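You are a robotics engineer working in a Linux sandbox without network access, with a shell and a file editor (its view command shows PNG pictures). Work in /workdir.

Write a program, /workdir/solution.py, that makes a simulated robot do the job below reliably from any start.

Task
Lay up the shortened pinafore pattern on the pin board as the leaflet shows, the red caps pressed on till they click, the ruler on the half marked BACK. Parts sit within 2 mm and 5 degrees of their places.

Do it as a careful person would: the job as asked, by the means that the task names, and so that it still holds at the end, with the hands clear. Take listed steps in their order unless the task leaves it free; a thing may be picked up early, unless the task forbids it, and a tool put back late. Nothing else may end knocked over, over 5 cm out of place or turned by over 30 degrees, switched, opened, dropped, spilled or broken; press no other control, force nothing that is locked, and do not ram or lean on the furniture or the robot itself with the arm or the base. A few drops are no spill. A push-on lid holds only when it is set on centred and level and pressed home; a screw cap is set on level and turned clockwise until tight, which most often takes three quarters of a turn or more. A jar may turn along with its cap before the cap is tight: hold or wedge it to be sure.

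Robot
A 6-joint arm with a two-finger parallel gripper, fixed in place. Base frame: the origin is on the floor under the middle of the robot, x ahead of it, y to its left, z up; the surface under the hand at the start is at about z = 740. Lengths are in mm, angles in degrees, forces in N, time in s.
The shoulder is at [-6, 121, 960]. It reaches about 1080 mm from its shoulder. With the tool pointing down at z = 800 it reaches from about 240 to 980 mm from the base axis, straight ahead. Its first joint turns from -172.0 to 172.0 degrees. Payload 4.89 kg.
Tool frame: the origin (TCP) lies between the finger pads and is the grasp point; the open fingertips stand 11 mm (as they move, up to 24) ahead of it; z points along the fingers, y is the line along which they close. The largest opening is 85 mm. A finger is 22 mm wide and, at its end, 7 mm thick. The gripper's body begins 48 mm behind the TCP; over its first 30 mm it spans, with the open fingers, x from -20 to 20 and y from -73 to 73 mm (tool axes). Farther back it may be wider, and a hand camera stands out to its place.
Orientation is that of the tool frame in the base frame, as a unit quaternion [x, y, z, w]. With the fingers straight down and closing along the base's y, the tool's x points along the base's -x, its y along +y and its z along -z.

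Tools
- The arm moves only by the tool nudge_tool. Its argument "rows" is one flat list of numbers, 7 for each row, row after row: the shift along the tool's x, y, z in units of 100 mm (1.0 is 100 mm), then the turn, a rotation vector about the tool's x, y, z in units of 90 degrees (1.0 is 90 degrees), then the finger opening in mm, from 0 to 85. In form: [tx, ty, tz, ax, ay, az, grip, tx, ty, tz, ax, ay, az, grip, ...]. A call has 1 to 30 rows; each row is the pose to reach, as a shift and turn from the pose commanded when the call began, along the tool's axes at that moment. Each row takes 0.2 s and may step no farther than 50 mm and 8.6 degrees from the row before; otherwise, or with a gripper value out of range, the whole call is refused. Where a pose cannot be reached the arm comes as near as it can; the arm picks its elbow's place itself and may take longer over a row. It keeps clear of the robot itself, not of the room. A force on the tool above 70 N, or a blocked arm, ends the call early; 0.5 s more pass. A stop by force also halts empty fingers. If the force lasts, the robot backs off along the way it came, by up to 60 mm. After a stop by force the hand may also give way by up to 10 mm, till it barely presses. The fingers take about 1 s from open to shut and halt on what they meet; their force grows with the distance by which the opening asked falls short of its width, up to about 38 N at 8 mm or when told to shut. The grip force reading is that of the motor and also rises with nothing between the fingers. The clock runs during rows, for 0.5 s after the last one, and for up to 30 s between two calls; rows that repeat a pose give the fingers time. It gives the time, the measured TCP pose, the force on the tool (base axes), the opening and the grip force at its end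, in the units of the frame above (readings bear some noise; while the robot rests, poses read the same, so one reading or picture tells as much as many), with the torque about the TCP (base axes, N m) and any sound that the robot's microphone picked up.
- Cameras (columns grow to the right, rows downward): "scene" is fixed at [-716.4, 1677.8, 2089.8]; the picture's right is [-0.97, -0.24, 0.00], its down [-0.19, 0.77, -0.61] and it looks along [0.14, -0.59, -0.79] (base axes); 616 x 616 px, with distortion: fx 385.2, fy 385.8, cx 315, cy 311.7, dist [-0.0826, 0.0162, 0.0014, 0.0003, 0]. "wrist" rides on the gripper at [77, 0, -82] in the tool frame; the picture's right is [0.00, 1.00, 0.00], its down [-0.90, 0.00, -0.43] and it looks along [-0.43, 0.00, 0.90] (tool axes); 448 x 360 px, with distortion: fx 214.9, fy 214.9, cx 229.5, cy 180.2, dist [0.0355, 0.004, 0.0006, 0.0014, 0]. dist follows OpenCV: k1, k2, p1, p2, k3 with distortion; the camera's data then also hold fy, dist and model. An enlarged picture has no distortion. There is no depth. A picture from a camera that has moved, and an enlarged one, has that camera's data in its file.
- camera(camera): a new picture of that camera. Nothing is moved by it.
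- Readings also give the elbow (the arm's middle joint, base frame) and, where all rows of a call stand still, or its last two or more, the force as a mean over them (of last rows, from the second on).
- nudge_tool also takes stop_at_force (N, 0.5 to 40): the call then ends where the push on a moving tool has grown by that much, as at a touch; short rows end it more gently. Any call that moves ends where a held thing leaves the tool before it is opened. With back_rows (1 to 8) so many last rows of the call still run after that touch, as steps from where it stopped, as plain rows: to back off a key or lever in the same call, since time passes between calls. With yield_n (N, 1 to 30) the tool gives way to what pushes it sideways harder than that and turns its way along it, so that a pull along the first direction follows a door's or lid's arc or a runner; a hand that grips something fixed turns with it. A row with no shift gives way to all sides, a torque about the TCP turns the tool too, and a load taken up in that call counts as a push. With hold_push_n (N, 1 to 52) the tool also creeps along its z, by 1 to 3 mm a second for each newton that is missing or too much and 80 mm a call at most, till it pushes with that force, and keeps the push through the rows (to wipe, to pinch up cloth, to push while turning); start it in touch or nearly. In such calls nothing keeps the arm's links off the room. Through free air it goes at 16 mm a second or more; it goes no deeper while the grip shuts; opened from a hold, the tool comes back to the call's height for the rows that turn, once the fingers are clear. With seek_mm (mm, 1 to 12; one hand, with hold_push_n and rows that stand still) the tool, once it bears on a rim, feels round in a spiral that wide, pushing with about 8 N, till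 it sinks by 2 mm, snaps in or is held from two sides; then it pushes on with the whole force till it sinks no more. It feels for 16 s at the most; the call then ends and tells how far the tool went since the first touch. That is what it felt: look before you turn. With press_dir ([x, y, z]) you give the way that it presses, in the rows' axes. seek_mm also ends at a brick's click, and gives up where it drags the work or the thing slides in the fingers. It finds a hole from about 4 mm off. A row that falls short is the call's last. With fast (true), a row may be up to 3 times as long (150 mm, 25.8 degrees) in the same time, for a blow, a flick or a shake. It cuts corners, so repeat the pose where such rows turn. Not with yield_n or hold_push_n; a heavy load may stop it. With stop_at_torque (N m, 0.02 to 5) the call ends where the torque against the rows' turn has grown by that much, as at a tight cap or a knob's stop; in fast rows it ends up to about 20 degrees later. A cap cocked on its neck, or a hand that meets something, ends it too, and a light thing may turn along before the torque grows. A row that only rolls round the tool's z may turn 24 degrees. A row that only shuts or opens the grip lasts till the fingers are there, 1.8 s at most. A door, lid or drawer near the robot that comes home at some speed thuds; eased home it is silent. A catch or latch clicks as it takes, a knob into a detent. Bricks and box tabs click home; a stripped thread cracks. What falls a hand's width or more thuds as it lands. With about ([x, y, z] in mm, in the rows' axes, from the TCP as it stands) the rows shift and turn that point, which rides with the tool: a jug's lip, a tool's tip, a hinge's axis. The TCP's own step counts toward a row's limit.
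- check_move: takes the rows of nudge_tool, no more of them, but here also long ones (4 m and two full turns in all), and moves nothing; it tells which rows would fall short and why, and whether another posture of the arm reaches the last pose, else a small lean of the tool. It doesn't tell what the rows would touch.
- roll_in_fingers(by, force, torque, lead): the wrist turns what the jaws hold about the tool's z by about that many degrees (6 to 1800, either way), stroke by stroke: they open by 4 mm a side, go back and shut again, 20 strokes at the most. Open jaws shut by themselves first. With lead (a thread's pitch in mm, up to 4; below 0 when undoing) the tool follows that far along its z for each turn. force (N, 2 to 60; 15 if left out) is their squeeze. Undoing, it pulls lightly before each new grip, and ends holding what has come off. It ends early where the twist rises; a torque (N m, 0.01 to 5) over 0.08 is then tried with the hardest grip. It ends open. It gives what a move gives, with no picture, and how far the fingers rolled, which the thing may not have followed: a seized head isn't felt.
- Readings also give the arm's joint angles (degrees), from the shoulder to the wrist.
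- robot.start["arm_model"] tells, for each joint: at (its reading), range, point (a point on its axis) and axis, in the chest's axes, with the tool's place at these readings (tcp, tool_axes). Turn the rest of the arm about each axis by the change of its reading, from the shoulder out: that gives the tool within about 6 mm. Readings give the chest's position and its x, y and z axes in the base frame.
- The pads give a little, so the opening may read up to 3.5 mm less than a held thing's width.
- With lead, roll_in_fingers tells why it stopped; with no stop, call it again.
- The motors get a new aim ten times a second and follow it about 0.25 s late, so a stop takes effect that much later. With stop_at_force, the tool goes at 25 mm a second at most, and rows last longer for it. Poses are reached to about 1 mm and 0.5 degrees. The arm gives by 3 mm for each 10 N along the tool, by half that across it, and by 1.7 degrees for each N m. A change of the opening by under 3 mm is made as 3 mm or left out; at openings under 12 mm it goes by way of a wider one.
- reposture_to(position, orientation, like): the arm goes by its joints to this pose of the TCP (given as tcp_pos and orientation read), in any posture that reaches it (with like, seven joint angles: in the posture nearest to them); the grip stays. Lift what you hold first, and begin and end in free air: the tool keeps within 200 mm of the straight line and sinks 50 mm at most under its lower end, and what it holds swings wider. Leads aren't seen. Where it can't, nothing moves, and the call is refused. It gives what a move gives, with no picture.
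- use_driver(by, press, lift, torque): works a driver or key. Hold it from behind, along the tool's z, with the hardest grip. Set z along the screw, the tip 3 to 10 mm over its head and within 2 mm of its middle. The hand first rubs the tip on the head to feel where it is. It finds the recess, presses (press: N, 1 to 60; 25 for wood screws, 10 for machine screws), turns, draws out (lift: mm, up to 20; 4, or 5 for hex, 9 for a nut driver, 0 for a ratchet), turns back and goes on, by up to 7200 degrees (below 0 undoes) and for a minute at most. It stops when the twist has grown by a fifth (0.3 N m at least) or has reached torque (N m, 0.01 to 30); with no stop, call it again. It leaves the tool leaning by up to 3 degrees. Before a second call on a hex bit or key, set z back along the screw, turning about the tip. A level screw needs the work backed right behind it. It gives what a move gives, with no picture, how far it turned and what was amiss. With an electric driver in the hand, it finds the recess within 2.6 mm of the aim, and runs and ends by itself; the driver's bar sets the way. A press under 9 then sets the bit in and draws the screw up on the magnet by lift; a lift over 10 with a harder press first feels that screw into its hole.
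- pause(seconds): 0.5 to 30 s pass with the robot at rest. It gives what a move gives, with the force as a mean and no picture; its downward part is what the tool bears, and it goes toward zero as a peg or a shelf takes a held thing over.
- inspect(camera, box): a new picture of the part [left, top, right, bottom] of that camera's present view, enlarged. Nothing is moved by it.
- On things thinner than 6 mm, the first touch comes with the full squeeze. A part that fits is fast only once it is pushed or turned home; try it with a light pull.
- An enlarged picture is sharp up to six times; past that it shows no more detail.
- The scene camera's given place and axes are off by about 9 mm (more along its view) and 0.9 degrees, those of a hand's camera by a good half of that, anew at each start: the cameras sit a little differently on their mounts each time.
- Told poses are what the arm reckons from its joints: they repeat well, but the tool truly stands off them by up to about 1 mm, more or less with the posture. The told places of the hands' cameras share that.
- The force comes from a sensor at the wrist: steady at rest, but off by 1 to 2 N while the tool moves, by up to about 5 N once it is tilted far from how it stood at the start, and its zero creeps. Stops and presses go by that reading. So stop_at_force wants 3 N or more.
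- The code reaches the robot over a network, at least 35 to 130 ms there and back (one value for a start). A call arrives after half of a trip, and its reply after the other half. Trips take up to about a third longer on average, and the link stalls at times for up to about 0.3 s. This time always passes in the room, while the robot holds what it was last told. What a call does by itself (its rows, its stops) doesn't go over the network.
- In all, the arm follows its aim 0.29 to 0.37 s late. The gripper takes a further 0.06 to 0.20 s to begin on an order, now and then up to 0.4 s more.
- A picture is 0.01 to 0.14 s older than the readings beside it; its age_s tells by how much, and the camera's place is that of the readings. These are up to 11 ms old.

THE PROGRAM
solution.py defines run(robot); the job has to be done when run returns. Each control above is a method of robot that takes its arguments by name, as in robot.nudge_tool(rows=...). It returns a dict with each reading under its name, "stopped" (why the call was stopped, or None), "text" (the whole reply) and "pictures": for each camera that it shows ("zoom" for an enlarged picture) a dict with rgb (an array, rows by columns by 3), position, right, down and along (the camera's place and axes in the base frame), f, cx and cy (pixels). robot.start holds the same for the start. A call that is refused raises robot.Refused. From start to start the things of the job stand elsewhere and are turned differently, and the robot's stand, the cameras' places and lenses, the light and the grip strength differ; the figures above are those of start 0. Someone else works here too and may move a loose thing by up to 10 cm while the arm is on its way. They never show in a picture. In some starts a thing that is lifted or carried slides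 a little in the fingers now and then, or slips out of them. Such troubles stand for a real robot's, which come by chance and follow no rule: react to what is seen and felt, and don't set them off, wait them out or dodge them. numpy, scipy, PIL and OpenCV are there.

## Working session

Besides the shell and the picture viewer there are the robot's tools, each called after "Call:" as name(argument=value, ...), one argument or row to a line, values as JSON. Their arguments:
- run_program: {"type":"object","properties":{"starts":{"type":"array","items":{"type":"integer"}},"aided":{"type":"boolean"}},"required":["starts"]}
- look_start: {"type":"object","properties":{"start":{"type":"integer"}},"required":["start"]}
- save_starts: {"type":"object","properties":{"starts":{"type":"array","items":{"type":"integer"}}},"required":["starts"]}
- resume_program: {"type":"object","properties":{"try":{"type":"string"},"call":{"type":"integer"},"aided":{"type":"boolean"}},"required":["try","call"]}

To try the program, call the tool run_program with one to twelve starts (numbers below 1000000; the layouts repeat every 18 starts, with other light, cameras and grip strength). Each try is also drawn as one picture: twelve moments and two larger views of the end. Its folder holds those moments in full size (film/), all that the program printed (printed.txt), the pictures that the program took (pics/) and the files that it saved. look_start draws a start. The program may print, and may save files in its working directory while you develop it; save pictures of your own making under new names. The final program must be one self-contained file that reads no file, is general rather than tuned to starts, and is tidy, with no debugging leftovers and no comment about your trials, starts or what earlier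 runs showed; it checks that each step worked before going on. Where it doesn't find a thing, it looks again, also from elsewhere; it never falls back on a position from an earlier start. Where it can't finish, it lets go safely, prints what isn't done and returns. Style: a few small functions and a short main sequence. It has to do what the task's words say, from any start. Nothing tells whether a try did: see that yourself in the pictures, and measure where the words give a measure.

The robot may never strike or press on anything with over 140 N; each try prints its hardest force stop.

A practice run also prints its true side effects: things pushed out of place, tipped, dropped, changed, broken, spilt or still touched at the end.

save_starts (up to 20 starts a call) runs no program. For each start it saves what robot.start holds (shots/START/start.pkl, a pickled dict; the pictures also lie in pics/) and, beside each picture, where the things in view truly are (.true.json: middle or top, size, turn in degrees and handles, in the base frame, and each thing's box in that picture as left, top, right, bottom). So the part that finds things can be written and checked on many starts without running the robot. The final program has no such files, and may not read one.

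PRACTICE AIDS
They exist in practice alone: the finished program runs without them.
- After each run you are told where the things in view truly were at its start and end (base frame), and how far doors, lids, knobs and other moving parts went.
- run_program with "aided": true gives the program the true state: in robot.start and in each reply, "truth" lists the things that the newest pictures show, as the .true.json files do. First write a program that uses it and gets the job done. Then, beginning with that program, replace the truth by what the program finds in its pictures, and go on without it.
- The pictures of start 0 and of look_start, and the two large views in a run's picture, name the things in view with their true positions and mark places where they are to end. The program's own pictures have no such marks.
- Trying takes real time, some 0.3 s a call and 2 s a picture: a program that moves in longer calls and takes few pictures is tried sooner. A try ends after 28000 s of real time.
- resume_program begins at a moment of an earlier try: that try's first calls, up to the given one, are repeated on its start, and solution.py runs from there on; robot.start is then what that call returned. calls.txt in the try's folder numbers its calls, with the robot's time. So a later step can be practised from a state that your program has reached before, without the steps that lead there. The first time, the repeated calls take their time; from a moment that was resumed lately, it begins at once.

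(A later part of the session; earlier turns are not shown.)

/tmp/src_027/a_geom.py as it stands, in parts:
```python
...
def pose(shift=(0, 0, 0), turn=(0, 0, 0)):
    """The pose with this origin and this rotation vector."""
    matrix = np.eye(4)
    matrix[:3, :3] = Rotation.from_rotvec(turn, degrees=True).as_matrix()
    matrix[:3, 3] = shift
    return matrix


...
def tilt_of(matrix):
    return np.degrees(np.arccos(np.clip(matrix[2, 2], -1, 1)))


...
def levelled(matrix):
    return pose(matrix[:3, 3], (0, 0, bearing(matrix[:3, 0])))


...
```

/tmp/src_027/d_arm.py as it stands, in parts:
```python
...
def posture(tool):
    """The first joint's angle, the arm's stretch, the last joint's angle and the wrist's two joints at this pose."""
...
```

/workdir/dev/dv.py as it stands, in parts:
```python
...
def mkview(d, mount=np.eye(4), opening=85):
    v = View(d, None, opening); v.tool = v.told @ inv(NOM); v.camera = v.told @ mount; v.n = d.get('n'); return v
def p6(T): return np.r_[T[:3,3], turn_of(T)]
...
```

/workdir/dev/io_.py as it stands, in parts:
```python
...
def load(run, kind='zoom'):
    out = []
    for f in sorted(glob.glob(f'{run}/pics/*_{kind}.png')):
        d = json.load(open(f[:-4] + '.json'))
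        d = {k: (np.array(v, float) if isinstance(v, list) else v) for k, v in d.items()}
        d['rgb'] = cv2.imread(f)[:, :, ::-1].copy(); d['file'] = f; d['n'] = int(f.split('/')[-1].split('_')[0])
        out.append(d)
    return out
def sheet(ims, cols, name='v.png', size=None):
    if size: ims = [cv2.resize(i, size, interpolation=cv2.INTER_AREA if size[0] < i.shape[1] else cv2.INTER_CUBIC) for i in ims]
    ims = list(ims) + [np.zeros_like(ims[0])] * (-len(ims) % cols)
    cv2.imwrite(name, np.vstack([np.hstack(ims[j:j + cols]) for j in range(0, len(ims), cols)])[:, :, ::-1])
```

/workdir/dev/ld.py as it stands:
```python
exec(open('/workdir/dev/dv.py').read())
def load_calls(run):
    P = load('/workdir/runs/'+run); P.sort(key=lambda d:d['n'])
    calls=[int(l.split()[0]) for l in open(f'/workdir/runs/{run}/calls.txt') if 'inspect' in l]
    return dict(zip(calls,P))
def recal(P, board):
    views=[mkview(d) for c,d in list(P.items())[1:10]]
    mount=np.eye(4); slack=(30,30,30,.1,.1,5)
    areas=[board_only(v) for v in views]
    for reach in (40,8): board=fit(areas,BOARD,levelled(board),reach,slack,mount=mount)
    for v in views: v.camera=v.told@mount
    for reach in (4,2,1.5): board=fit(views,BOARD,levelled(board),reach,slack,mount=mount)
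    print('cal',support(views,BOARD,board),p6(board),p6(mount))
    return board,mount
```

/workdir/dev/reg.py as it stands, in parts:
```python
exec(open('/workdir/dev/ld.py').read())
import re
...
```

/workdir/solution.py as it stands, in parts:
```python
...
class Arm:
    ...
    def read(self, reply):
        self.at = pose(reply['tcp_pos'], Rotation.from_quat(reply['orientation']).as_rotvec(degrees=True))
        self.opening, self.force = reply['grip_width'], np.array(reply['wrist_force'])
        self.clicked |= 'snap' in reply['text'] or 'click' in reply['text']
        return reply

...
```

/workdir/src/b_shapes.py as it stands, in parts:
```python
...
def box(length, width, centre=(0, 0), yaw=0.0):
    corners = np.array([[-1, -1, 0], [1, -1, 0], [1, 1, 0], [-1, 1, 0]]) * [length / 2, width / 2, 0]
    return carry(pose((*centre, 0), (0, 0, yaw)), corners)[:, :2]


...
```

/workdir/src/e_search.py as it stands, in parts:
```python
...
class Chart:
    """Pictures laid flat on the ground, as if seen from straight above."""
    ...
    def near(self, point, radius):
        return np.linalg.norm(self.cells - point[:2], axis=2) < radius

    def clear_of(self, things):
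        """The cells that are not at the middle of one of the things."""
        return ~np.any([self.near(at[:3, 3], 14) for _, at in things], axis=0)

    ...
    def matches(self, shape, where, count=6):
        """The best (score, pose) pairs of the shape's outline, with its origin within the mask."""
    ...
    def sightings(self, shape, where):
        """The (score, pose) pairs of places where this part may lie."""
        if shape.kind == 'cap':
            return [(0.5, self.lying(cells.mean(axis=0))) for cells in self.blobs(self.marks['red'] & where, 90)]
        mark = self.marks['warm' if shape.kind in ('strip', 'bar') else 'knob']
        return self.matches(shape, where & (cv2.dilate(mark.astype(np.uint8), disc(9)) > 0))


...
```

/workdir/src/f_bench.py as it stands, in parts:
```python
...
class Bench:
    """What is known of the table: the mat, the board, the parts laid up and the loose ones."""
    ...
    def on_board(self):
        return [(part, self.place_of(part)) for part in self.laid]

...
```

Call:
run_program(
  starts=[306,307,308,309,310,311,314,316,318,320,322,323],
)

```text
start 306: the program ran to its end; ended at 841 s after 582 calls; force stops 0; side effects: none; picture: runs/031_start306/film.png
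truly, at the start (base frame, mm): pin board middle [613.0, 175.0, 767.0], turned -4.0 degrees; back bodice template middle [711.0, -22.0, 760.0], turned -94.0 degrees; back skirt template middle [425.0, -125.0, 756.0], turned 178.0 degrees; back side strip middle [703.0, -96.0, 760.0], turned -112.0 degrees; joining bar middle [386.0, 4.0, 744.0], turned -52.0 degrees; front bodice template middle [711.0, 442.0, 760.0], turned -86.0 degrees; front skirt template middle [492.0, 491.0, 760.0], turned 90.0 degrees; front side strip middle [767.0, 593.0, 760.0], turned 152.0 degrees; joining bar middle [384.0, 637.0, 744.0], turned -170.0 degrees; seam ruler middle [608.0, -202.0, 755.0], turned -90.0 degrees; press cap middle [515.0, -4.0, 758.0], turned -113.0 degrees; press cap middle [566.0, -53.0, 758.0], turned -173.0 degrees; press cap middle [605.0, 557.0, 758.0], turned -73.0 degrees; pattern work board middle [635.0, 210.0, 744.0], turned -90.0 degrees; pattern leaflet middle [912.0, 232.0, 873.0], turned -90.0 degrees
truly, at the end (base frame, mm): pin board middle [613.0, 175.0, 767.0], turned -4.0 degrees; back bodice template middle [658.0, 220.0, 774.0], turned -5.0 degrees; back skirt template middle [669.0, 109.0, 774.0], turned -4.0 degrees; back side strip middle [713.0, 155.0, 774.0], turned -4.0 degrees; joining bar middle [631.0, 155.0, 770.0], turned -4.0 degrees; front bodice template middle [576.0, 227.0, 774.0], turned -5.0 degrees; front skirt template middle [548.0, 119.0, 774.0], turned -4.0 degrees; front side strip middle [511.0, 171.0, 774.0], turned -5.0 degrees; joining bar middle [591.0, 158.0, 770.0], turned 176.0 degrees; seam ruler middle [691.0, 149.0, 777.0], turned 18.0 degrees; press cap middle [593.0, 176.0, 784.0], turned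 -87.0 degrees; press cap middle [633.0, 173.0, 783.0], turned -140.0 degrees; press cap middle [630.0, 138.0, 783.0], turned -119.0 degrees; pattern work board middle [635.0, 210.0, 744.0], turned -90.0 degrees; pattern leaflet middle [912.0, 232.0, 873.0], turned -90.0 degrees
truly, parts that move: brown carton back bottom flap turns from 90 (shut) to 0 (open) degrees: 0 at the start, 0 to 0 on the way, 0 at the end; brown carton left bottom flap turns from 90 (shut) to 0 (open) degrees: 0 at the start, 0 to 0 on the way, 0 at the end; brown carton front bottom flap turns from 90 (shut) to 0 (open) degrees: 0 at the start, 0 to 0 on the way, 0 at the end
The pattern is laid up.

start 307: the program ran to its end; ended at 977 s after 672 calls; force stops 0; side effects: none; picture: runs/031_start307/film.png
truly, at the start (base frame, mm): pin board middle [695.0, 310.0, 767.0], turned -90.0 degrees; back bodice template middle [761.0, 78.0, 760.0], turned -94.0 degrees; back skirt template middle [462.0, -124.0, 751.0], turned 135.0 degrees; back side strip middle [753.0, 4.0, 760.0], turned -112.0 degrees; joining bar middle [527.0, 70.0, 753.0], turned 160.0 degrees; front bodice template middle [761.0, 542.0, 760.0], turned -86.0 degrees; front skirt template middle [541.0, 552.0, 760.0], turned -2.0 degrees; front side strip middle [765.0, 686.0, 760.0], turned 22.0 degrees; joining bar middle [610.0, 722.0, 750.0], turned -134.0 degrees; seam ruler middle [755.0, -58.0, 760.0], turned -90.0 degrees; press cap middle [620.0, -99.0, 748.0], turned -173.0 degrees; press cap middle [512.0, 11.0, 749.0], turned 113.0 degrees
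truly, at the end (base frame, mm): pin board middle [695.0, 310.0, 767.0], turned -90.0 degrees; back bodice template middle [743.0, 269.0, 774.0], turned -90.0 degrees; back skirt template middle [634.0, 250.0, 774.0], turned -90.0 degrees; back side strip middle [683.0, 208.0, 774.0], turned -90.0 degrees; joining bar middle [677.0, 330.0, 770.0], turned -90.0 degrees; front bodice template middle [744.0, 351.0, 774.0], turned -90.0 degrees; front skirt template middle [635.0, 371.0, 774.0], turned -90.0 degrees; front side strip middle [682.0, 412.0, 774.0], turned -90.0 degrees; joining bar middle [676.0, 291.0, 770.0], turned 90.0 degrees; seam ruler middle [675.0, 231.0, 777.0], turned -68.0 degrees; press cap middle [695.0, 290.0, 783.0], turned -80.0 degrees; press cap middle [695.0, 330.0, 784.0], turned 124.0 degrees; press cap middle [659.0, 330.0, 783.0], turned -2.0 degrees; press cap middle [659.0, 290.0, 784.0], turned -88.0 degrees; pattern work board middle [685.0, 310.0, 744.0], turned -90.0 degrees; pattern leaflet middle [965.0, 310.0, 873.0], turned -90.0 degrees
truly, parts that move: brown carton front bottom flap turns from 90 (shut) to 0 (open) degrees: 0 at the start, 0 to 0 on the way, 0 at the end
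Trying again: the back joining bar is no longer where it was.
The pattern is laid up.

start 308: the program ran to its end; ended at 1077 s after 748 calls; force stops 0; side effects: none; picture: runs/031_start308/film.png
truly, at the start (base frame, mm): pin board middle [751.0, 260.0, 767.0], turned 84.0 degrees; back bodice template middle [861.0, 28.0, 760.0], turned -94.0 degrees; back skirt template middle [687.0, -32.0, 760.0], turned 165.0 degrees; back side strip middle [853.0, -46.0, 760.0], turned -112.0 degrees; joining bar middle [699.0, -213.0, 744.0], turned 144.0 degrees; front bodice template middle [861.0, 492.0, 760.0], turned -86.0 degrees; front skirt template middle [703.0, 507.0, 760.0], turned -93.0 degrees; front side strip middle [853.0, 565.0, 760.0], turned -68.0 degrees; joining bar middle [547.0, 575.0, 744.0], turned 155.0 degrees; seam ruler middle [855.0, -108.0, 760.0], turned -90.0 degrees; press cap middle [578.0, -68.0, 749.0], turned -131.0 degrees; press cap middle [505.0, 35.0, 749.0], turned -51.0 degrees; press cap middle [501.0, 487.0, 749.0], turned -161.0 degrees; press cap middle [782.0, 653.0, 758.0], turned 155.0 degrees; pattern work board middle [785.0, 260.0, 744.0], turned -90.0 degrees
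truly, at the end (base frame, mm): pin board middle [751.0, 260.0, 767.0], turned 84.0 degrees; back bodice template middle [707.0, 306.0, 774.0], turned 84.0 degrees; back skirt template middle [819.0, 313.0, 774.0], turned 84.0 degrees; back side strip middle [775.0, 359.0, 774.0], turned 83.0 degrees; joining bar middle [767.0, 238.0, 770.0], turned -96.0 degrees; front bodice template middle [698.0, 225.0, 774.0], turned 84.0 degrees; front skirt template middle [805.0, 193.0, 774.0], turned 84.0 degrees; front side strip middle [752.0, 157.0, 774.0], turned 84.0 degrees; joining bar middle [771.0, 278.0, 770.0], turned -97.0 degrees; seam ruler middle [779.0, 336.0, 777.0], turned -74.0 degrees; press cap middle [753.0, 280.0, 783.0], turned -103.0 degrees; press cap middle [785.0, 236.0, 784.0], turned -34.0 degrees; press cap middle [749.0, 240.0, 783.0], turned 168.0 degrees; press cap middle [789.0, 276.0, 784.0], turned 68.0 degrees; pattern work board middle [785.0, 260.0, 744.0], turned -90.0 degrees; pattern leaflet middle [1065.0, 260.0, 873.0], turned -90.0 degrees
Trying again: the front side strip is no longer where it was.
Trying again: the front side strip slipped out of the fingers.
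The pattern is laid up.

start 309: the program ran to its end; ended at 834 s after 560 calls; force stops 0; side effects: none; picture: runs/031_start309/film.png
truly, at the start (base frame, mm): pin board middle [695.0, 210.0, 767.0], turned -90.0 degrees; back bodice template middle [761.0, -22.0, 760.0], turned -94.0 degrees; back skirt template middle [579.0, -25.0, 760.0], turned 96.0 degrees; back side strip middle [753.0, -96.0, 760.0], turned -112.0 degrees; joining bar middle [421.0, -181.0, 744.0], turned -156.0 degrees; front bodice template middle [761.0, 442.0, 760.0], turned -86.0 degrees; front skirt template middle [501.0, 466.0, 757.0], turned -88.0 degrees; front side strip middle [821.0, 592.0, 760.0], turned 171.0 degrees; joining bar middle [523.0, 567.0, 753.0], turned -72.0 degrees; seam ruler middle [755.0, -158.0, 760.0], turned -90.0 degrees; press cap middle [584.0, -235.0, 749.0], turned -62.0 degrees; press cap middle [384.0, 0.0, 749.0], turned 174.0 degrees; press cap middle [589.0, 470.0, 758.0], turned 34.0 degrees; press cap middle [625.0, 395.0, 758.0], turned 124.0 degrees; pattern work board middle [685.0, 210.0, 744.0], turned -90.0 degrees
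truly, at the end (base frame, mm): pin board middle [695.0, 210.0, 767.0], turned -90.0 degrees; back bodice template middle [744.0, 169.0, 774.0], turned -90.0 degrees; back skirt template middle [634.0, 150.0, 774.0], turned -91.0 degrees; back side strip middle [683.0, 108.0, 774.0], turned -90.0 degrees; joining bar middle [678.0, 229.0, 770.0], turned -90.0 degrees; front bodice template middle [743.0, 251.0, 774.0], turned -90.0 degrees; front skirt template middle [635.0, 270.0, 774.0], turned -90.0 degrees; front side strip middle [683.0, 312.0, 774.0], turned -90.0 degrees; joining bar middle [677.0, 190.0, 770.0], turned -90.0 degrees; seam ruler middle [676.0, 131.0, 777.0], turned -68.0 degrees; press cap middle [659.0, 230.0, 783.0], turned -12.0 degrees; press cap middle [695.0, 230.0, 783.0], turned -141.0 degrees; press cap middle [695.0, 190.0, 784.0], turned -1.0 degrees; press cap middle [659.0, 190.0, 783.0], turned 60.0 degrees; pattern work board middle [685.0, 210.0, 744.0], turned -90.0 degrees; pattern leaflet middle [967.0, 170.0, 873.0], turned -90.0 degrees
truly, parts that move: brown carton left bottom flap turns from 90 (shut) to 0 (open) degrees: 0 at the start, 0 to 0 on the way, 0 at the end; brown carton back bottom flap turns from 90 (shut) to 0 (open) degrees: 0 at the start, 0 to 0 on the way, 0 at the end
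The pattern is laid up.

start 310: the program ran to its end; ended at 1059 s after 729 calls; force stops 0; side effects: none; picture: runs/031_start310/film.png
truly, at the start (base frame, mm): pin board middle [645.0, 410.0, 767.0], turned -90.0 degrees; back bodice template middle [711.0, 178.0, 760.0], turned -94.0 degrees; back skirt template middle [568.0, -83.0, 751.0], turned 18.0 degrees; back side strip middle [703.0, 104.0, 760.0], turned -112.0 degrees; joining bar middle [534.0, 50.0, 753.0], turned 31.0 degrees; front bodice template middle [711.0, 642.0, 760.0], turned -86.0 degrees; front skirt template middle [553.0, 657.0, 760.0], turned -93.0 degrees; front side strip middle [723.0, 804.0, 760.0], turned -108.0 degrees; joining bar middle [368.0, 664.0, 744.0], turned -17.0 degrees; seam ruler middle [705.0, 42.0, 760.0], turned -90.0 degrees; press cap middle [423.0, 61.0, 749.0], turned -153.0 degrees; press cap middle [455.0, 135.0, 748.0], turned -85.0 degrees
truly, at the end (base frame, mm): pin board middle [645.0, 410.0, 767.0], turned -90.0 degrees; back bodice template middle [694.0, 369.0, 774.0], turned -90.0 degrees; back skirt template middle [584.0, 349.0, 774.0], turned -90.0 degrees; back side strip middle [633.0, 308.0, 774.0], turned -90.0 degrees; joining bar middle [627.0, 429.0, 770.0], turned 90.0 degrees; front bodice template middle [694.0, 451.0, 774.0], turned -90.0 degrees; front skirt template middle [584.0, 471.0, 774.0], turned -90.0 degrees; front side strip middle [633.0, 511.0, 774.0], turned -90.0 degrees; joining bar middle [627.0, 389.0, 770.0], turned 90.0 degrees; seam ruler middle [626.0, 332.0, 777.0], turned -68.0 degrees; press cap middle [609.0, 430.0, 783.0], turned -109.0 degrees; press cap middle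 [645.0, 390.0, 784.0], turned 15.0 degrees; press cap middle [645.0, 430.0, 783.0], turned -180.0 degrees; press cap middle [609.0, 390.0, 783.0], turned -109.0 degrees; pattern work board middle [635.0, 410.0, 744.0], turned -90.0 degrees; pattern leaflet middle [915.0, 410.0, 873.0], turned -90.0 degrees
Trying again: the front bodice is no longer where it was.
The pattern is laid up.

start 311: the program ran to its end; ended at 1092 s after 690 calls; force stops 0; side effects: none; picture: runs/031_start311/film.png
truly, at the start (base frame, mm): pin board middle [745.0, 310.0, 767.0], turned -90.0 degrees; back bodice template middle [811.0, 78.0, 760.0], turned -94.0 degrees; back skirt template middle [481.0, 85.0, 751.0], turned -87.0 degrees; back side strip middle [803.0, 5.0, 760.0], turned -112.0 degrees; joining bar middle [660.0, 48.0, 753.0], turned -172.0 degrees; front bodice template middle [811.0, 543.0, 760.0], turned -86.0 degrees; front skirt template middle [652.0, 557.0, 760.0], turned -93.0 degrees; front side strip middle [850.0, 690.0, 760.0], turned 127.0 degrees; joining bar middle [570.0, 721.0, 749.0], turned -97.0 degrees; seam ruler middle [805.0, -58.0, 760.0], turned -90.0 degrees; press cap middle [674.0, -108.0, 748.0], turned -14.0 degrees; press cap middle [628.0, -104.0, 748.0], turned 179.0 degrees; pattern work board middle [735.0, 310.0, 744.0], turned -90.0 degrees
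truly, at the end (base frame, mm): pin board middle [745.0, 310.0, 767.0], turned -90.0 degrees; back bodice template middle [794.0, 269.0, 774.0], turned -90.0 degrees; back skirt template middle [684.0, 249.0, 774.0], turned -90.0 degrees; back side strip middle [733.0, 208.0, 774.0], turned -90.0 degrees; joining bar middle [727.0, 330.0, 770.0], turned -90.0 degrees; front bodice template middle [794.0, 351.0, 774.0], turned -90.0 degrees; front skirt template middle [685.0, 371.0, 774.0], turned -90.0 degrees; front side strip middle [733.0, 412.0, 774.0], turned -90.0 degrees; joining bar middle [728.0, 291.0, 770.0], turned -90.0 degrees; seam ruler middle [726.0, 231.0, 777.0], turned -68.0 degrees; press cap middle [745.0, 290.0, 784.0], turned -26.0 degrees; press cap middle [709.0, 330.0, 783.0], turned -134.0 degrees; press cap middle [745.0, 330.0, 783.0], turned -9.0 degrees; press cap middle [709.0, 290.0, 783.0], turned -128.0 degrees; pattern work board middle [735.0, 310.0, 744.0], turned -90.0 degrees; pattern leaflet middle [1008.0, 317.0, 873.0], turned -90.0 degrees
The pattern is laid up.

start 314: the program ran to its end; ended at 1164 s after 843 calls; force stops 0; side effects: none; picture: runs/031_start314/film.png
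truly, at the start (base frame, mm): pin board middle [645.0, 310.0, 767.0], turned -90.0 degrees; back bodice template middle [711.0, 78.0, 760.0], turned -94.0 degrees; back skirt template middle [429.0, 68.0, 756.0], turned -43.0 degrees; back side strip middle [703.0, 4.0, 760.0], turned -112.0 degrees; joining bar middle [381.0, -41.0, 744.0], turned -91.0 degrees; front bodice template middle [711.0, 542.0, 760.0], turned -86.0 degrees; front skirt template middle [553.0, 557.0, 760.0], turned -93.0 degrees; front side strip middle [696.0, 694.0, 760.0], turned -26.0 degrees; joining bar middle [405.0, 698.0, 744.0], turned -170.0 degrees; seam ruler middle [740.0, -105.0, 755.0], turned -87.0 degrees; press cap middle [464.0, -47.0, 748.0], turned -87.0 degrees; press cap middle [383.0, -108.0, 749.0], turned 4.0 degrees; press cap middle [573.0, 656.0, 758.0], turned 56.0 degrees; pattern work board middle [635.0, 310.0, 744.0], turned -90.0 degrees
truly, at the end (base frame, mm): pin board middle [645.0, 310.0, 767.0], turned -90.0 degrees; back bodice template middle [693.0, 269.0, 774.0], turned -90.0 degrees; back skirt template middle [585.0, 249.0, 774.0], turned -90.0 degrees; back side strip middle [633.0, 208.0, 774.0], turned -90.0 degrees; joining bar middle [627.0, 290.0, 770.0], turned -90.0 degrees; front bodice template middle [694.0, 350.0, 774.0], turned -90.0 degrees; front skirt template middle [584.0, 370.0, 774.0], turned -90.0 degrees; front side strip middle [633.0, 412.0, 774.0], turned -90.0 degrees; joining bar middle [627.0, 330.0, 770.0], turned -89.0 degrees; seam ruler middle [626.0, 231.0, 777.0], turned -68.0 degrees; press cap middle [609.0, 330.0, 784.0], turned -90.0 degrees; press cap middle [645.0, 330.0, 784.0], turned 63.0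 degrees; press cap middle [645.0, 290.0, 783.0], turned 55.0 degrees; press cap middle [609.0, 290.0, 783.0], turned 29.0 degrees; pattern work board middle [635.0, 310.0, 744.0], turned -90.0 degrees; pattern leaflet middle [915.0, 310.0, 873.0], turned -90.0 degrees
truly, parts that move: brown carton left bottom flap turns from 90 (shut) to 0 (open) degrees: 0 at the start, 0 to 0 on the way, 0 at the end; brown carton back bottom flap turns from 90 (shut) to 0 (open) degrees: 0 at the start, 0 to 0 on the way, 0 at the end; brown carton front bottom flap turns from 90 (shut) to 0 (open) degrees: 0 at the start, 0 to 0 on the way, 0 at the end
Trying again: the front side strip slipped out of the fingers.
Trying again: the front joining bar did not come along.
Trying again: the fingers did not get hold of the front joining bar.
The pattern is laid up.

start 316: the program ran to its end; ended at 851 s after 582 calls; force stops 0; side effects: none; picture: runs/031_start316/film.png
truly, at the start (base frame, mm): pin board middle [645.0, 310.0, 767.0], turned -90.0 degrees; back bodice template middle [711.0, 78.0, 760.0], turned -94.0 degrees; back skirt template middle [505.0, 51.0, 760.0], turned 143.0 degrees; back side strip middle [703.0, 5.0, 760.0], turned -112.0 degrees; joining bar middle [568.0, -171.0, 744.0], turned -145.0 degrees; front bodice template middle [711.0, 543.0, 760.0], turned -86.0 degrees; front skirt template middle [552.0, 557.0, 760.0], turned -93.0 degrees; front side strip middle [669.0, 718.0, 759.0], turned -7.0 degrees; joining bar middle [457.0, 758.0, 744.0], turned -4.0 degrees; seam ruler middle [705.0, -58.0, 760.0], turned -90.0 degrees; press cap middle [464.0, -53.0, 749.0], turned -117.0 degrees; press cap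 middle [451.0, -107.0, 749.0], turned 59.0 degrees
truly, at the end (base frame, mm): pin board middle [645.0, 310.0, 767.0], turned -90.0 degrees; back bodice template middle [694.0, 269.0, 774.0], turned -90.0 degrees; back skirt template middle [584.0, 250.0, 774.0], turned -90.0 degrees; back side strip middle [633.0, 208.0, 774.0], turned -90.0 degrees; joining bar middle [627.0, 330.0, 770.0], turned -90.0 degrees; front bodice template middle [694.0, 351.0, 774.0], turned -90.0 degrees; front skirt template middle [585.0, 371.0, 774.0], turned -90.0 degrees; front side strip middle [633.0, 411.0, 774.0], turned -89.0 degrees; joining bar middle [627.0, 290.0, 770.0], turned 90.0 degrees; seam ruler middle [625.0, 231.0, 777.0], turned -68.0 degrees; press cap middle [609.0, 330.0, 783.0], turned -69.0 degrees; press cap middle [645.0, 330.0, 783.0], turned 102.0 degrees; press cap middle [645.0, 290.0, 783.0], turned -139.0 degrees; press cap middle [609.0, 291.0, 784.0], turned 99.0 degrees; pattern work board middle [635.0, 310.0, 744.0], turned -90.0 degrees; pattern leaflet middle [909.0, 324.0, 873.0], turned -90.0 degrees
truly, parts that move: brown carton left bottom flap turns from 90 (shut) to 0 (open) degrees: 0 at the start, 0 to 0 on the way, 0 at the end; brown carton front bottom flap turns from 90 (shut) to 0 (open) degrees: 0 at the start, 0 to 0 on the way, 0 at the end; brown carton back bottom flap turns from 90 (shut) to 0 (open) degrees: 0 at the start, 0 to 0 on the way, 0 at the end
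The pattern is laid up.

start 318: the program ran to its end; ended at 919 s after 636 calls; force stops 0; side effects: none; picture: runs/031_start318/film.png
truly, at the start (base frame, mm): pin board middle [645.0, 410.0, 767.0], turned -90.0 degrees; back bodice template middle [711.0, 178.0, 760.0], turned -94.0 degrees; back skirt template middle [470.0, 181.0, 760.0], turned -175.0 degrees; back side strip middle [703.0, 104.0, 760.0], turned -112.0 degrees; joining bar middle [531.0, -60.0, 744.0], turned 152.0 degrees; front bodice template middle [711.0, 642.0, 760.0], turned -86.0 degrees; front skirt template middle [541.0, 649.0, 760.0], turned -168.0 degrees; front side strip middle [703.0, 715.0, 760.0], turned -68.0 degrees; joining bar middle [395.0, 806.0, 744.0], turned 144.0 degrees; seam ruler middle [705.0, 42.0, 760.0], turned -90.0 degrees; press cap middle [566.0, 157.0, 758.0], turned 172.0 degrees; press cap middle [566.0, 121.0, 758.0], turned -156.0 degrees; pattern work board middle [635.0, 410.0, 744.0], turned -90.0 degrees
truly, at the end (base frame, mm): pin board middle [645.0, 410.0, 767.0], turned -90.0 degrees; back bodice template middle [694.0, 370.0, 774.0], turned -90.0 degrees; back skirt template middle [584.0, 349.0, 774.0], turned -90.0 degrees; back side strip middle [633.0, 308.0, 774.0], turned -90.0 degrees; joining bar middle [627.0, 430.0, 770.0], turned -90.0 degrees; front bodice template middle [694.0, 450.0, 774.0], turned -90.0 degrees; front skirt template middle [584.0, 472.0, 774.0], turned -90.0 degrees; front side strip middle [632.0, 512.0, 774.0], turned -90.0 degrees; joining bar middle [628.0, 390.0, 770.0], turned 90.0 degrees; seam ruler middle [626.0, 331.0, 777.0], turned -68.0 degrees;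 press cap middle [645.0, 390.0, 784.0], turned -160.0 degrees; press cap middle [609.0, 430.0, 783.0], turned -126.0 degrees; press cap middle [645.0, 430.0, 783.0], turned 29.0 degrees; press cap middle [609.0, 390.0, 783.0], turned 93.0 degrees; pattern work board middle [635.0, 410.0, 744.0], turned -90.0 degrees; pattern leaflet middle [917.0, 485.0, 873.0], turned -90.0 degrees
Trying again: the front bodice is no longer where it was.
The pattern is laid up.

start 320: the program ran to its end; ended at 921 s after 653 calls; force stops 0; side effects: none; picture: runs/031_start320/film.png
truly, at the start (base frame, mm): pin board middle [631.0, 313.0, 767.0], turned -92.0 degrees; back bodice template middle [687.0, 78.0, 760.0], turned -96.0 degrees; back skirt template middle [366.0, 76.0, 751.0], turned -89.0 degrees; back side strip middle [677.0, 5.0, 760.0], turned -114.0 degrees; joining bar middle [485.0, -65.0, 753.0], turned -143.0 degrees; front bodice template middle [706.0, 542.0, 760.0], turned -88.0 degrees; front skirt template middle [453.0, 551.0, 757.0], turned -90.0 degrees; front side strip middle [695.0, 703.0, 760.0], turned 18.0 degrees; joining bar middle [346.0, 598.0, 744.0], turned -32.0 degrees; seam ruler middle [676.0, -58.0, 760.0], turned -92.0 degrees; press cap middle [563.0, -177.0, 749.0], turned -166.0 degrees; press cap middle [447.0, -132.0, 749.0], turned 133.0 degrees; pattern work board middle [621.0, 313.0, 744.0], turned -92.0 degrees
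truly, at the end (base frame, mm): pin board middle [631.0, 313.0, 767.0], turned -92.0 degrees; back bodice template middle [678.0, 269.0, 774.0], turned -92.0 degrees; back skirt template middle [568.0, 254.0, 774.0], turned -92.0 degrees; back side strip middle [614.0, 211.0, 774.0], turned -92.0 degrees; joining bar middle [614.0, 333.0, 770.0], turned -92.0 degrees; front bodice template middle [681.0, 351.0, 774.0], turned -92.0 degrees; front skirt template middle [572.0, 375.0, 774.0], turned -92.0 degrees; front side strip middle [623.0, 414.0, 774.0], turned -92.0 degrees; joining bar middle [613.0, 293.0, 770.0], turned 88.0 degrees; seam ruler middle [609.0, 235.0, 777.0], turned -70.0 degrees; press cap middle [630.0, 293.0, 783.0], turned -125.0 degrees; press cap middle [632.0, 332.0, 784.0], turned 179.0 degrees; press cap middle [596.0, 334.0, 784.0], turned 100.0 degrees; press cap middle [594.0, 294.0, 783.0], turned 141.0 degrees; pattern work board middle [621.0, 313.0, 744.0], turned -92.0 degrees; pattern leaflet middle [915.0, 310.0, 873.0], turned -90.0 degrees
The pattern is laid up.

start 322: the program ran to its end; ended at 937 s after 662 calls; force stops 0; side effects: none; picture: runs/031_start322/film.png
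truly, at the start (base frame, mm): pin board middle [645.0, 410.0, 767.0], turned -90.0 degrees; back bodice template middle [711.0, 178.0, 760.0], turned -94.0 degrees; back skirt template middle [553.0, 163.0, 760.0], turned -87.0 degrees; back side strip middle [703.0, 104.0, 760.0], turned -112.0 degrees; front bodice template middle [711.0, 642.0, 760.0], turned -86.0 degrees; front skirt template middle [553.0, 657.0, 760.0], turned -93.0 degrees; front side strip middle [703.0, 715.0, 760.0], turned -68.0 degrees; joining bar middle [325.0, 698.0, 744.0], turned -172.0 degrees; seam ruler middle [705.0, 42.0, 760.0], turned -90.0 degrees; press cap middle [336.0, 201.0, 749.0], turned -21.0 degrees; press cap middle [448.0, 45.0, 749.0], turned -17.0 degrees
truly, at the end (base frame, mm): pin board middle [645.0, 410.0, 767.0], turned -90.0 degrees; back bodice template middle [693.0, 369.0, 774.0], turned -90.0 degrees; back skirt template middle [584.0, 349.0, 774.0], turned -90.0 degrees; back side strip middle [633.0, 308.0, 774.0], turned -90.0 degrees; joining bar middle [627.0, 429.0, 770.0], turned -90.0 degrees; front bodice template middle [694.0, 451.0, 774.0], turned -90.0 degrees; front skirt template middle [585.0, 471.0, 774.0], turned -90.0 degrees; front side strip middle [633.0, 511.0, 774.0], turned -90.0 degrees; joining bar middle [627.0, 390.0, 770.0], turned 90.0 degrees; seam ruler middle [625.0, 330.0, 777.0], turned -68.0 degrees; press cap middle [645.0, 430.0, 783.0], turned -3.0 degrees; press cap middle [609.0, 430.0, 783.0], turned -41.0 degrees; press cap middle [645.0, 390.0, 784.0], turned -162.0 degrees; press cap middle [609.0, 390.0, 784.0], turned -149.0 degrees; pattern work board middle [635.0, 410.0, 744.0], turned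 -90.0 degrees; pattern leaflet middle [915.0, 410.0, 873.0], turned -90.0 degrees
The pattern is laid up.

start 323: the program ran to its end; ended at 901 s after 630 calls; force stops 0; side effects: none; picture: runs/031_start323/film.png
truly, at the start (base frame, mm): pin board middle [645.0, 360.0, 767.0], turned -90.0 degrees; back bodice template middle [711.0, 128.0, 760.0], turned -94.0 degrees; back skirt template middle [393.0, 104.0, 751.0], turned 178.0 degrees; back side strip middle [703.0, 55.0, 760.0], turned -112.0 degrees; joining bar middle [429.0, -42.0, 744.0], turned 11.0 degrees; front bodice template middle [711.0, 593.0, 760.0], turned -86.0 degrees; front skirt template middle [424.0, 577.0, 755.0], turned 70.0 degrees; front side strip middle [735.0, 702.0, 760.0], turned -91.0 degrees; joining bar middle [529.0, 639.0, 753.0], turned 160.0 degrees; seam ruler middle [705.0, -8.0, 760.0], turned -90.0 degrees; press cap middle [512.0, -82.0, 749.0], turned -133.0 degrees; press cap middle [573.0, 149.0, 758.0], turned -131.0 degrees
truly, at the end (base frame, mm): pin board middle [645.0, 360.0, 767.0], turned -90.0 degrees; back bodice template middle [694.0, 319.0, 774.0], turned -90.0 degrees; back skirt template middle [584.0, 299.0, 774.0], turned -90.0 degrees; back side strip middle [633.0, 258.0, 774.0], turned -90.0 degrees; joining bar middle [627.0, 340.0, 770.0], turned 90.0 degrees; front bodice template middle [694.0, 401.0, 774.0], turned -90.0 degrees; front skirt template middle [584.0, 421.0, 774.0], turned -90.0 degrees; front side strip middle [633.0, 462.0, 774.0], turned -90.0 degrees; joining bar middle [627.0, 380.0, 770.0], turned -90.0 degrees; seam ruler middle [625.0, 281.0, 777.0], turned -68.0 degrees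; press cap middle [609.0, 380.0, 783.0], turned -78.0 degrees; press cap middle [645.0, 340.0, 783.0], turned -125.0 degrees; press cap middle [645.0, 380.0, 783.0], turned 80.0 degrees; press cap middle [609.0, 340.0, 783.0], turned -46.0 degrees; pattern work board middle [635.0, 360.0, 744.0], turned -90.0 degrees; pattern leaflet middle [914.0, 287.0, 873.0], turned -90.0 degrees
truly, parts that move: brown carton left bottom flap turns from 90 (shut) to 0 (open) degrees: 0 at the start, 0 to 0 on the way, 0 at the end; brown carton front bottom flap turns from 90 (shut) to 0 (open) degrees: 0 at the start, 0 to 0 on the way, 0 at the end; brown carton back bottom flap turns from 90 (shut) to 0 (open) degrees: 0 at the start, 0 to 0 on the way, 0 at the end
The pattern is laid up.
```

```bash
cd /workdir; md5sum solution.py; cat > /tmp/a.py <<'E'
exec(open('/workdir/dev/ld.py').read())
P=load_calls('031_start314')
sel=[(c,d) for c,d in P.items() if 330<c<560]
ims=[]
for c,d in sel[:63]:
    im=cv2.resize(d['rgb'],(150,120),interpolation=cv2.INTER_AREA); cv2.putText(im,str(c),(4,14),0,0.5,(255,255,0),1); ims.append(im)
sheet(ims,9)
P=load_calls('031_start306'); k=list(P)
sheet([P[c]['rgb'] for c in k[-18:] if True][-18:],6,'v2.png',(224,180))
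E
python3 /tmp/a.py
```

```text
6d754cf9b516246db9dd0e690d28a091  solution.py
```

View /workdir/v.png

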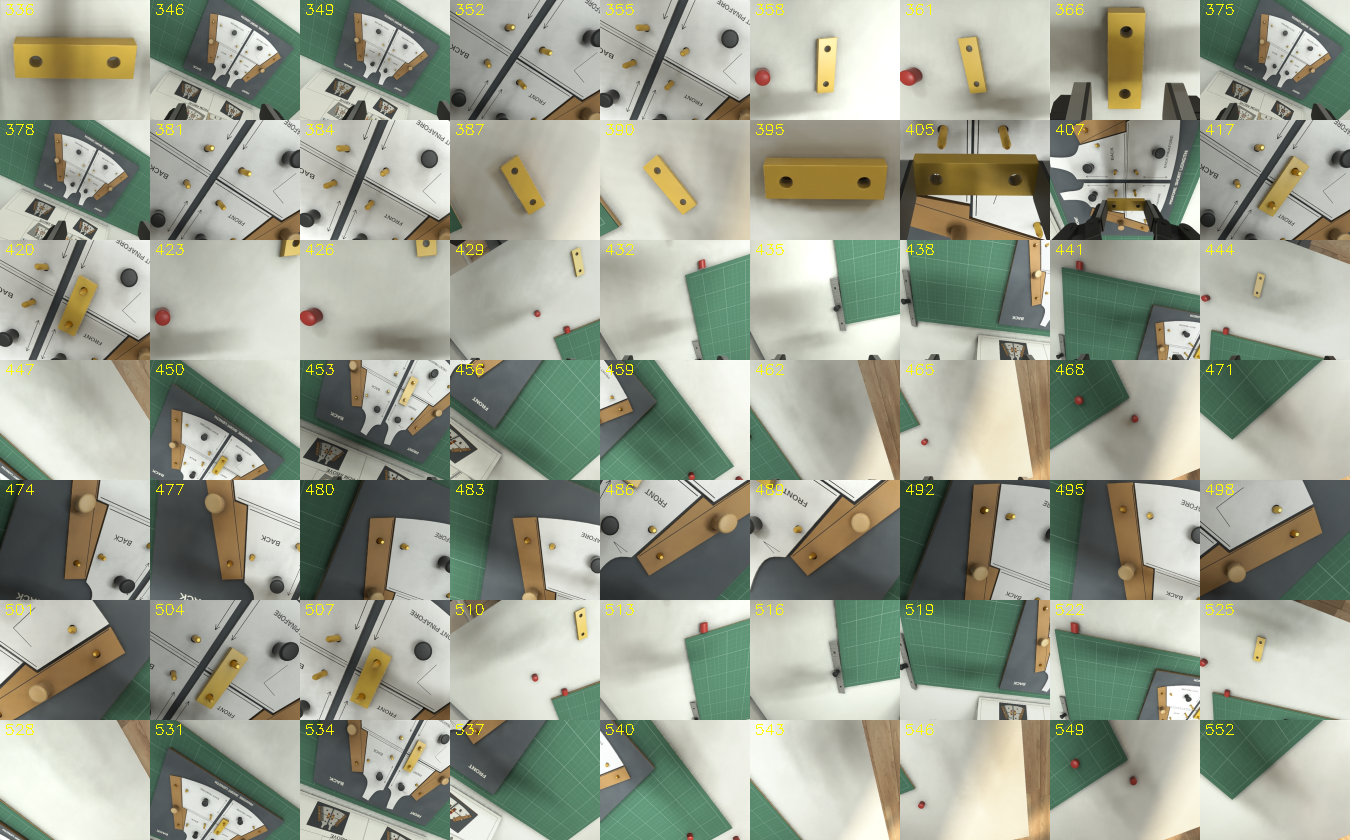

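View /workdir/v2.png

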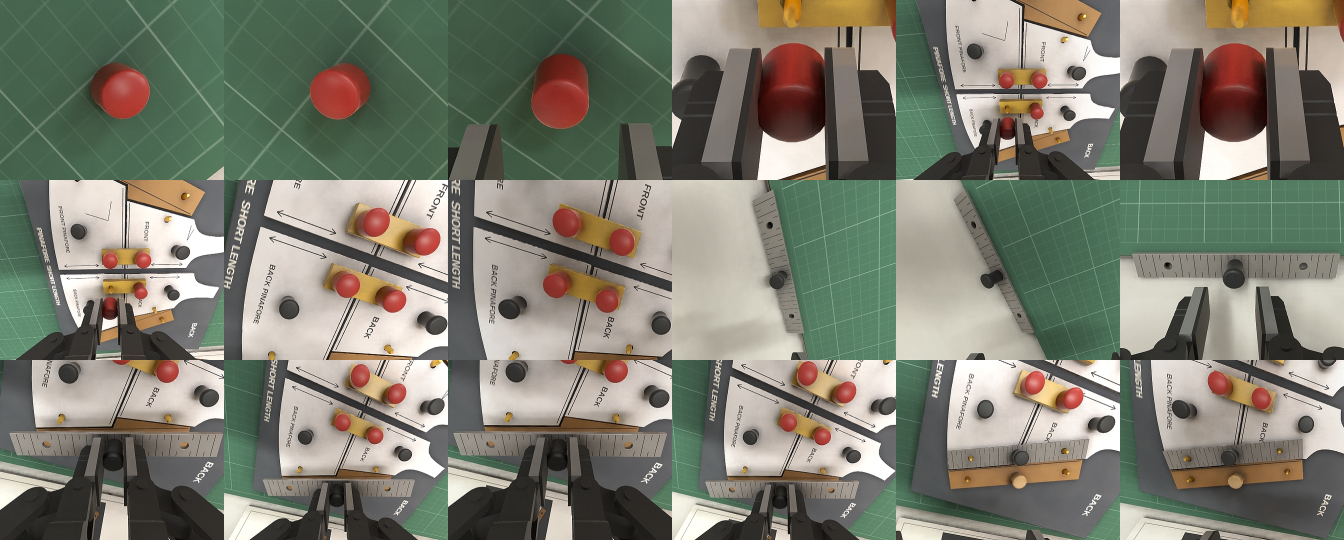

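```bash
cd /workdir && sed -n 328,346p runs/031_start314/calls.txt | tr '\n' ';'; echo; sed -n 362,375p runs/031_start314/calls.txt | tr '\n' ';'; cat > /tmp/a.py <<'E'
exec(open('/workdir/dev/ld.py').read())
P=load_calls('031_start314')
ks=[c for c in P if 320<c<337]+[358,366,423,429,444]+[c for c in P if 552<c<625]
ims=[]
for c in ks[:28]:
    im=cv2.resize(P[c]['rgb'],(192,154),interpolation=cv2.INTER_AREA); cv2.putText(im,str(c),(4,14),0,0.5,(255,0,0),1); ims.append(im)
sheet(ims,7)
board,mount=recal(P,pose((645,310,749),(0,0,-90))); pickle.dump((board,mount),open('/tmp/314.pkl','wb'))
for c in (336,366,395):
    v=mkview(P[c],mount); s=posture(v.tool); print(c,v.tool[:3,3],180-tilt_of(v.tool),s.stretch,s.roll,s.swing)
E
python3 /tmp/a.py
```

```text
328 453.6 s pause;329 453.6 s inspect;330 457.4 s nudge_tool;331 458.5 s nudge_tool;332 459.3 s nudge_tool;333 460.1 s nudge_tool;334 461.0 s nudge_tool;335 462.0 s pause;336 462.1 s inspect;337 466.5 s nudge_tool;338 468.3 s nudge_tool;339 469.0 s nudge_tool;340 470.6 s nudge_tool;341 472.1 s nudge_tool;342 473.1 s nudge_tool;343 474.0 s nudge_tool;344 478.2 s nudge_tool;345 479.2 s pause;346 479.3 s inspect;
362 500.2 s nudge_tool;363 501.1 s nudge_tool;364 501.9 s nudge_tool;365 503.0 s pause;366 503.0 s inspect;367 507.5 s nudge_tool;368 509.3 s nudge_tool;369 510.9 s nudge_tool;370 512.4 s nudge_tool;371 513.4 s nudge_tool;372 514.3 s nudge_tool;373 517.7 s nudge_tool;374 518.8 s pause;375 518.8 s inspect;cal 0.7666568828881715 [645.29 309.48 749.71  -0.04   0.01 -90.03] [-4.79  1.8  -3.82 -0.28 -0.08 -0.3 ]
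336 [381.33 -42.05 798.58] 0.4484852602396927 211.9431173544021 59.38822094291352 -31.81738265463951
366 [381.28 -41.49 802.9 ] 0.5464495276675905 213.26555390519795 -30.599965220441433 -32.010659183885146
395 [404.78 698.7  798.08] 0.7816514353469586 674.9254799644025 44.03128140329384 53.961479467780244
```

View /workdir/v.png

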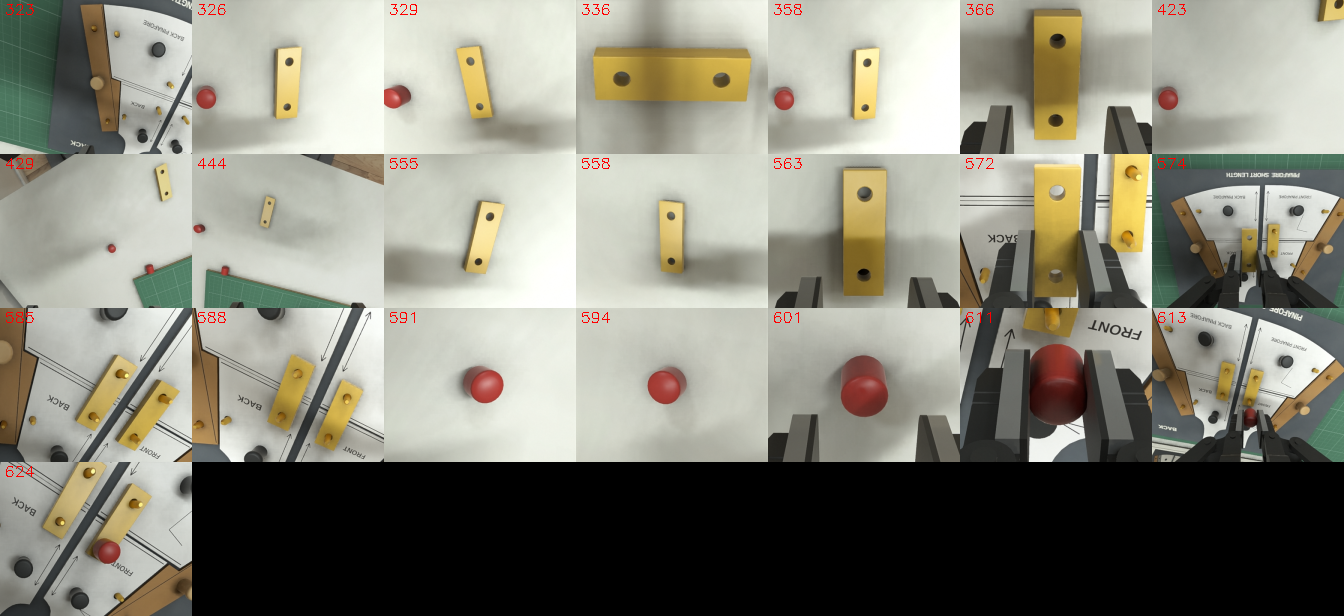

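```bash
cd /workdir && cat > /tmp/b.py <<'E'
exec(open('/workdir/dev/ld.py').read())
P=load_calls('031_start314')
board,mount=pickle.load(open('/tmp/314.pkl','rb')); board=levelled(board)
b=Bench(None); b.board=board; b.table=board[2,3]-9; b.mat=pose((635,310,b.table)); b.mat_outline=box(320,800)
b.laid=b.parts[:7]; bar=b.parts[7]
ims=[]
for lo,hi in ((428,472),(509,553)):
    V=[mkview(d,mount) for c,d in P.items() if lo<c<hi]
    chart = Chart(V, b.mat[:3, 3] - [90, 0, 0], (340, 620), b.ground)
    local = (chart.cells - b.mat[:2, 3]) @ b.mat[:2, :2]
    where = (local[..., 0] < 175) | (abs(local[..., 1]) > 240)
    where &= chart.clear_of(b.on_board())
    print([(round(float(s),2),p6(a)[[0,1,5]].round().tolist()) for s,a in chart.sightings(bar,where)])
    print('warm near bar',(chart.marks['warm']&chart.near(np.array([320,0]),60)).sum(), [(round(float(s),2),p6(a)[[0,1,5]].round().tolist()) for s,a in chart.matches(bar,chart.near(np.array([320,0]),60),1)])
for c in (429,444,510,525,555,326):
    r=P[c]['rgb'].reshape(-1,3).astype(float); y=r[(r[:,0]>r[:,2]*1.25)&(r[:,1]>0.8*r[:,0])&(r[:,0]>140)]
    w=r[(r.std(1)<14)&(r[:,0]>120)]
    print(c,len(y),np.median(y,0),np.percentile(y[:,0]/y[:,2],[10,50,90]),'table',np.median(w,0))
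E
python3 /tmp/b.py; cat > solution.py <<'E'
def run(robot):
    print(robot.start['text'])
E
```

```text
[(0.45, [671.0, 222.0, -68.0]), (0.43, [589.0, 190.0, 110.0]), (0.43, [671.0, 398.0, -112.0]), (0.42, [599.0, 426.0, 68.0]), (0.41, [617.0, 200.0, 108.0]), (0.36, [611.0, 330.0, 92.0])]
warm near bar 0 [(0.69, [315.0, 20.0, 88.0])]
[(0.76, [315.0, 20.0, 88.0]), (0.45, [599.0, 426.0, 70.0]), (0.42, [671.0, 398.0, 70.0]), (0.42, [599.0, 194.0, 112.0]), (0.38, [619.0, 418.0, -112.0]), (0.37, [677.0, 224.0, 110.0])]
warm near bar 867 [(0.76, [315.0, 20.0, 88.0])]
429 1983 [224. 211. 146.] [1.47 1.53 1.64] table [188. 191. 179.]
444 4390 [150. 132. 104.] [1.42 1.49 1.58] table [192. 195. 184.]
510 2619 [243. 218. 130.] [1.56 1.82 2.12] table [212. 215. 203.]
525 1758 [220. 195. 110.] [1.51 1.97 2.17] table [214. 217. 206.]
555 8159 [248. 226. 156.] [1.5  1.58 1.96] table [210. 214. 201.]
326 8353 [242. 216. 140.] [1.45 1.7  2.19] table [212. 214. 202.]
```

Call:
resume_program(
  try="031_start314",
  call=339,
)

```text
start 314: the program ran to its end; ended at 469 s after 0 calls; force stops 0; side effects: back tie is still touched; picture: runs/032_start314/film.png
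truly, at the start (base frame, mm): pin board middle [645.0, 310.0, 767.0], turned -90.0 degrees; back bodice template middle [711.0, 78.0, 760.0], turned -94.0 degrees; back skirt template middle [429.0, 68.0, 756.0], turned -43.0 degrees; back side strip middle [703.0, 4.0, 760.0], turned -112.0 degrees; joining bar middle [381.0, -41.0, 744.0], turned -91.0 degrees; front bodice template middle [711.0, 542.0, 760.0], turned -86.0 degrees; front skirt template middle [553.0, 557.0, 760.0], turned -93.0 degrees; front side strip middle [696.0, 694.0, 760.0], turned -26.0 degrees; joining bar middle [405.0, 698.0, 744.0], turned -170.0 degrees; seam ruler middle [740.0, -105.0, 755.0], turned -87.0 degrees; press cap middle [464.0, -47.0, 748.0], turned -87.0 degrees; press cap middle [383.0, -108.0, 749.0], turned 4.0 degrees; press cap middle [573.0, 656.0, 758.0], turned 56.0 degrees; pattern work board middle [635.0, 310.0, 744.0], turned -90.0 degrees
truly, at the end (base frame, mm): pin board middle [645.0, 310.0, 767.0], turned -90.0 degrees; back bodice template middle [693.0, 269.0, 774.0], turned -90.0 degrees; back skirt template middle [585.0, 249.0, 774.0], turned -90.0 degrees; back side strip middle [633.0, 208.0, 774.0], turned -90.0 degrees; joining bar middle [381.0, -41.0, 744.0], turned -91.0 degrees; front bodice template middle [694.0, 350.0, 774.0], turned -90.0 degrees; front skirt template middle [584.0, 370.0, 774.0], turned -90.0 degrees; front side strip middle [633.0, 412.0, 774.0], turned -90.0 degrees; joining bar middle [405.0, 698.0, 744.0], turned -170.0 degrees; seam ruler middle [740.0, -105.0, 755.0], turned -87.0 degrees; press cap middle [464.0, -47.0, 748.0], turned -87.0 degrees; press cap middle [383.0, -108.0, 749.0], turned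 4.0 degrees; packing tool board middle [535.0, -60.0, 504.0], turned -90.0 degrees; brown carton back bottom flap middle [426.0, 235.0, 511.0], turned to 0.0 degrees (shut 90.0, open 0.0); pattern work board middle [635.0, 310.0, 744.0], turned -90.0 degrees
truly, parts that move: brown carton left bottom flap turns from 90 (shut) to 0 (open) degrees: 0 at the start, 0 to 0 on the way, 0 at the end; brown carton back bottom flap turns from 90 (shut) to 0 (open) degrees: 0 at the start, 0 to 0 on the way, 0 at the end; brown carton front bottom flap turns from 90 (shut) to 0 (open) degrees: 0 at the start, 0 to 0 on the way, 0 at the end
time: 469.0
tcp_pos: [381.3, -41.2, 762.8]
orientation: [0.715, 0.699, -0.001, -0.002]
wrist_force: [-0.8, -0.4, 0.2]
wrist_torque: [0.05, -0.12, -0.01]
grip_width: 55.9
grasp_force: 37.9
joint angles: [-31.7, 10.2, 0.0, 151.9, 161.9, 90.0, 59.6]
elbow: [128.1, -34.1, 1378.0]
joints allow a turn about the tool's z of: [110.0, -230.0]
chest position: [0.1, 0.1, 959.9]
chest axes: [[1.0, 0.0, 0.0], [0.0, 1.0, 0.0], [0.0, 0.0, 1.0]]
stopped in row 1: the force on the tool changed by as much as was asked; the commanded pose now lies on the row's line, as far along as the tool got
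```

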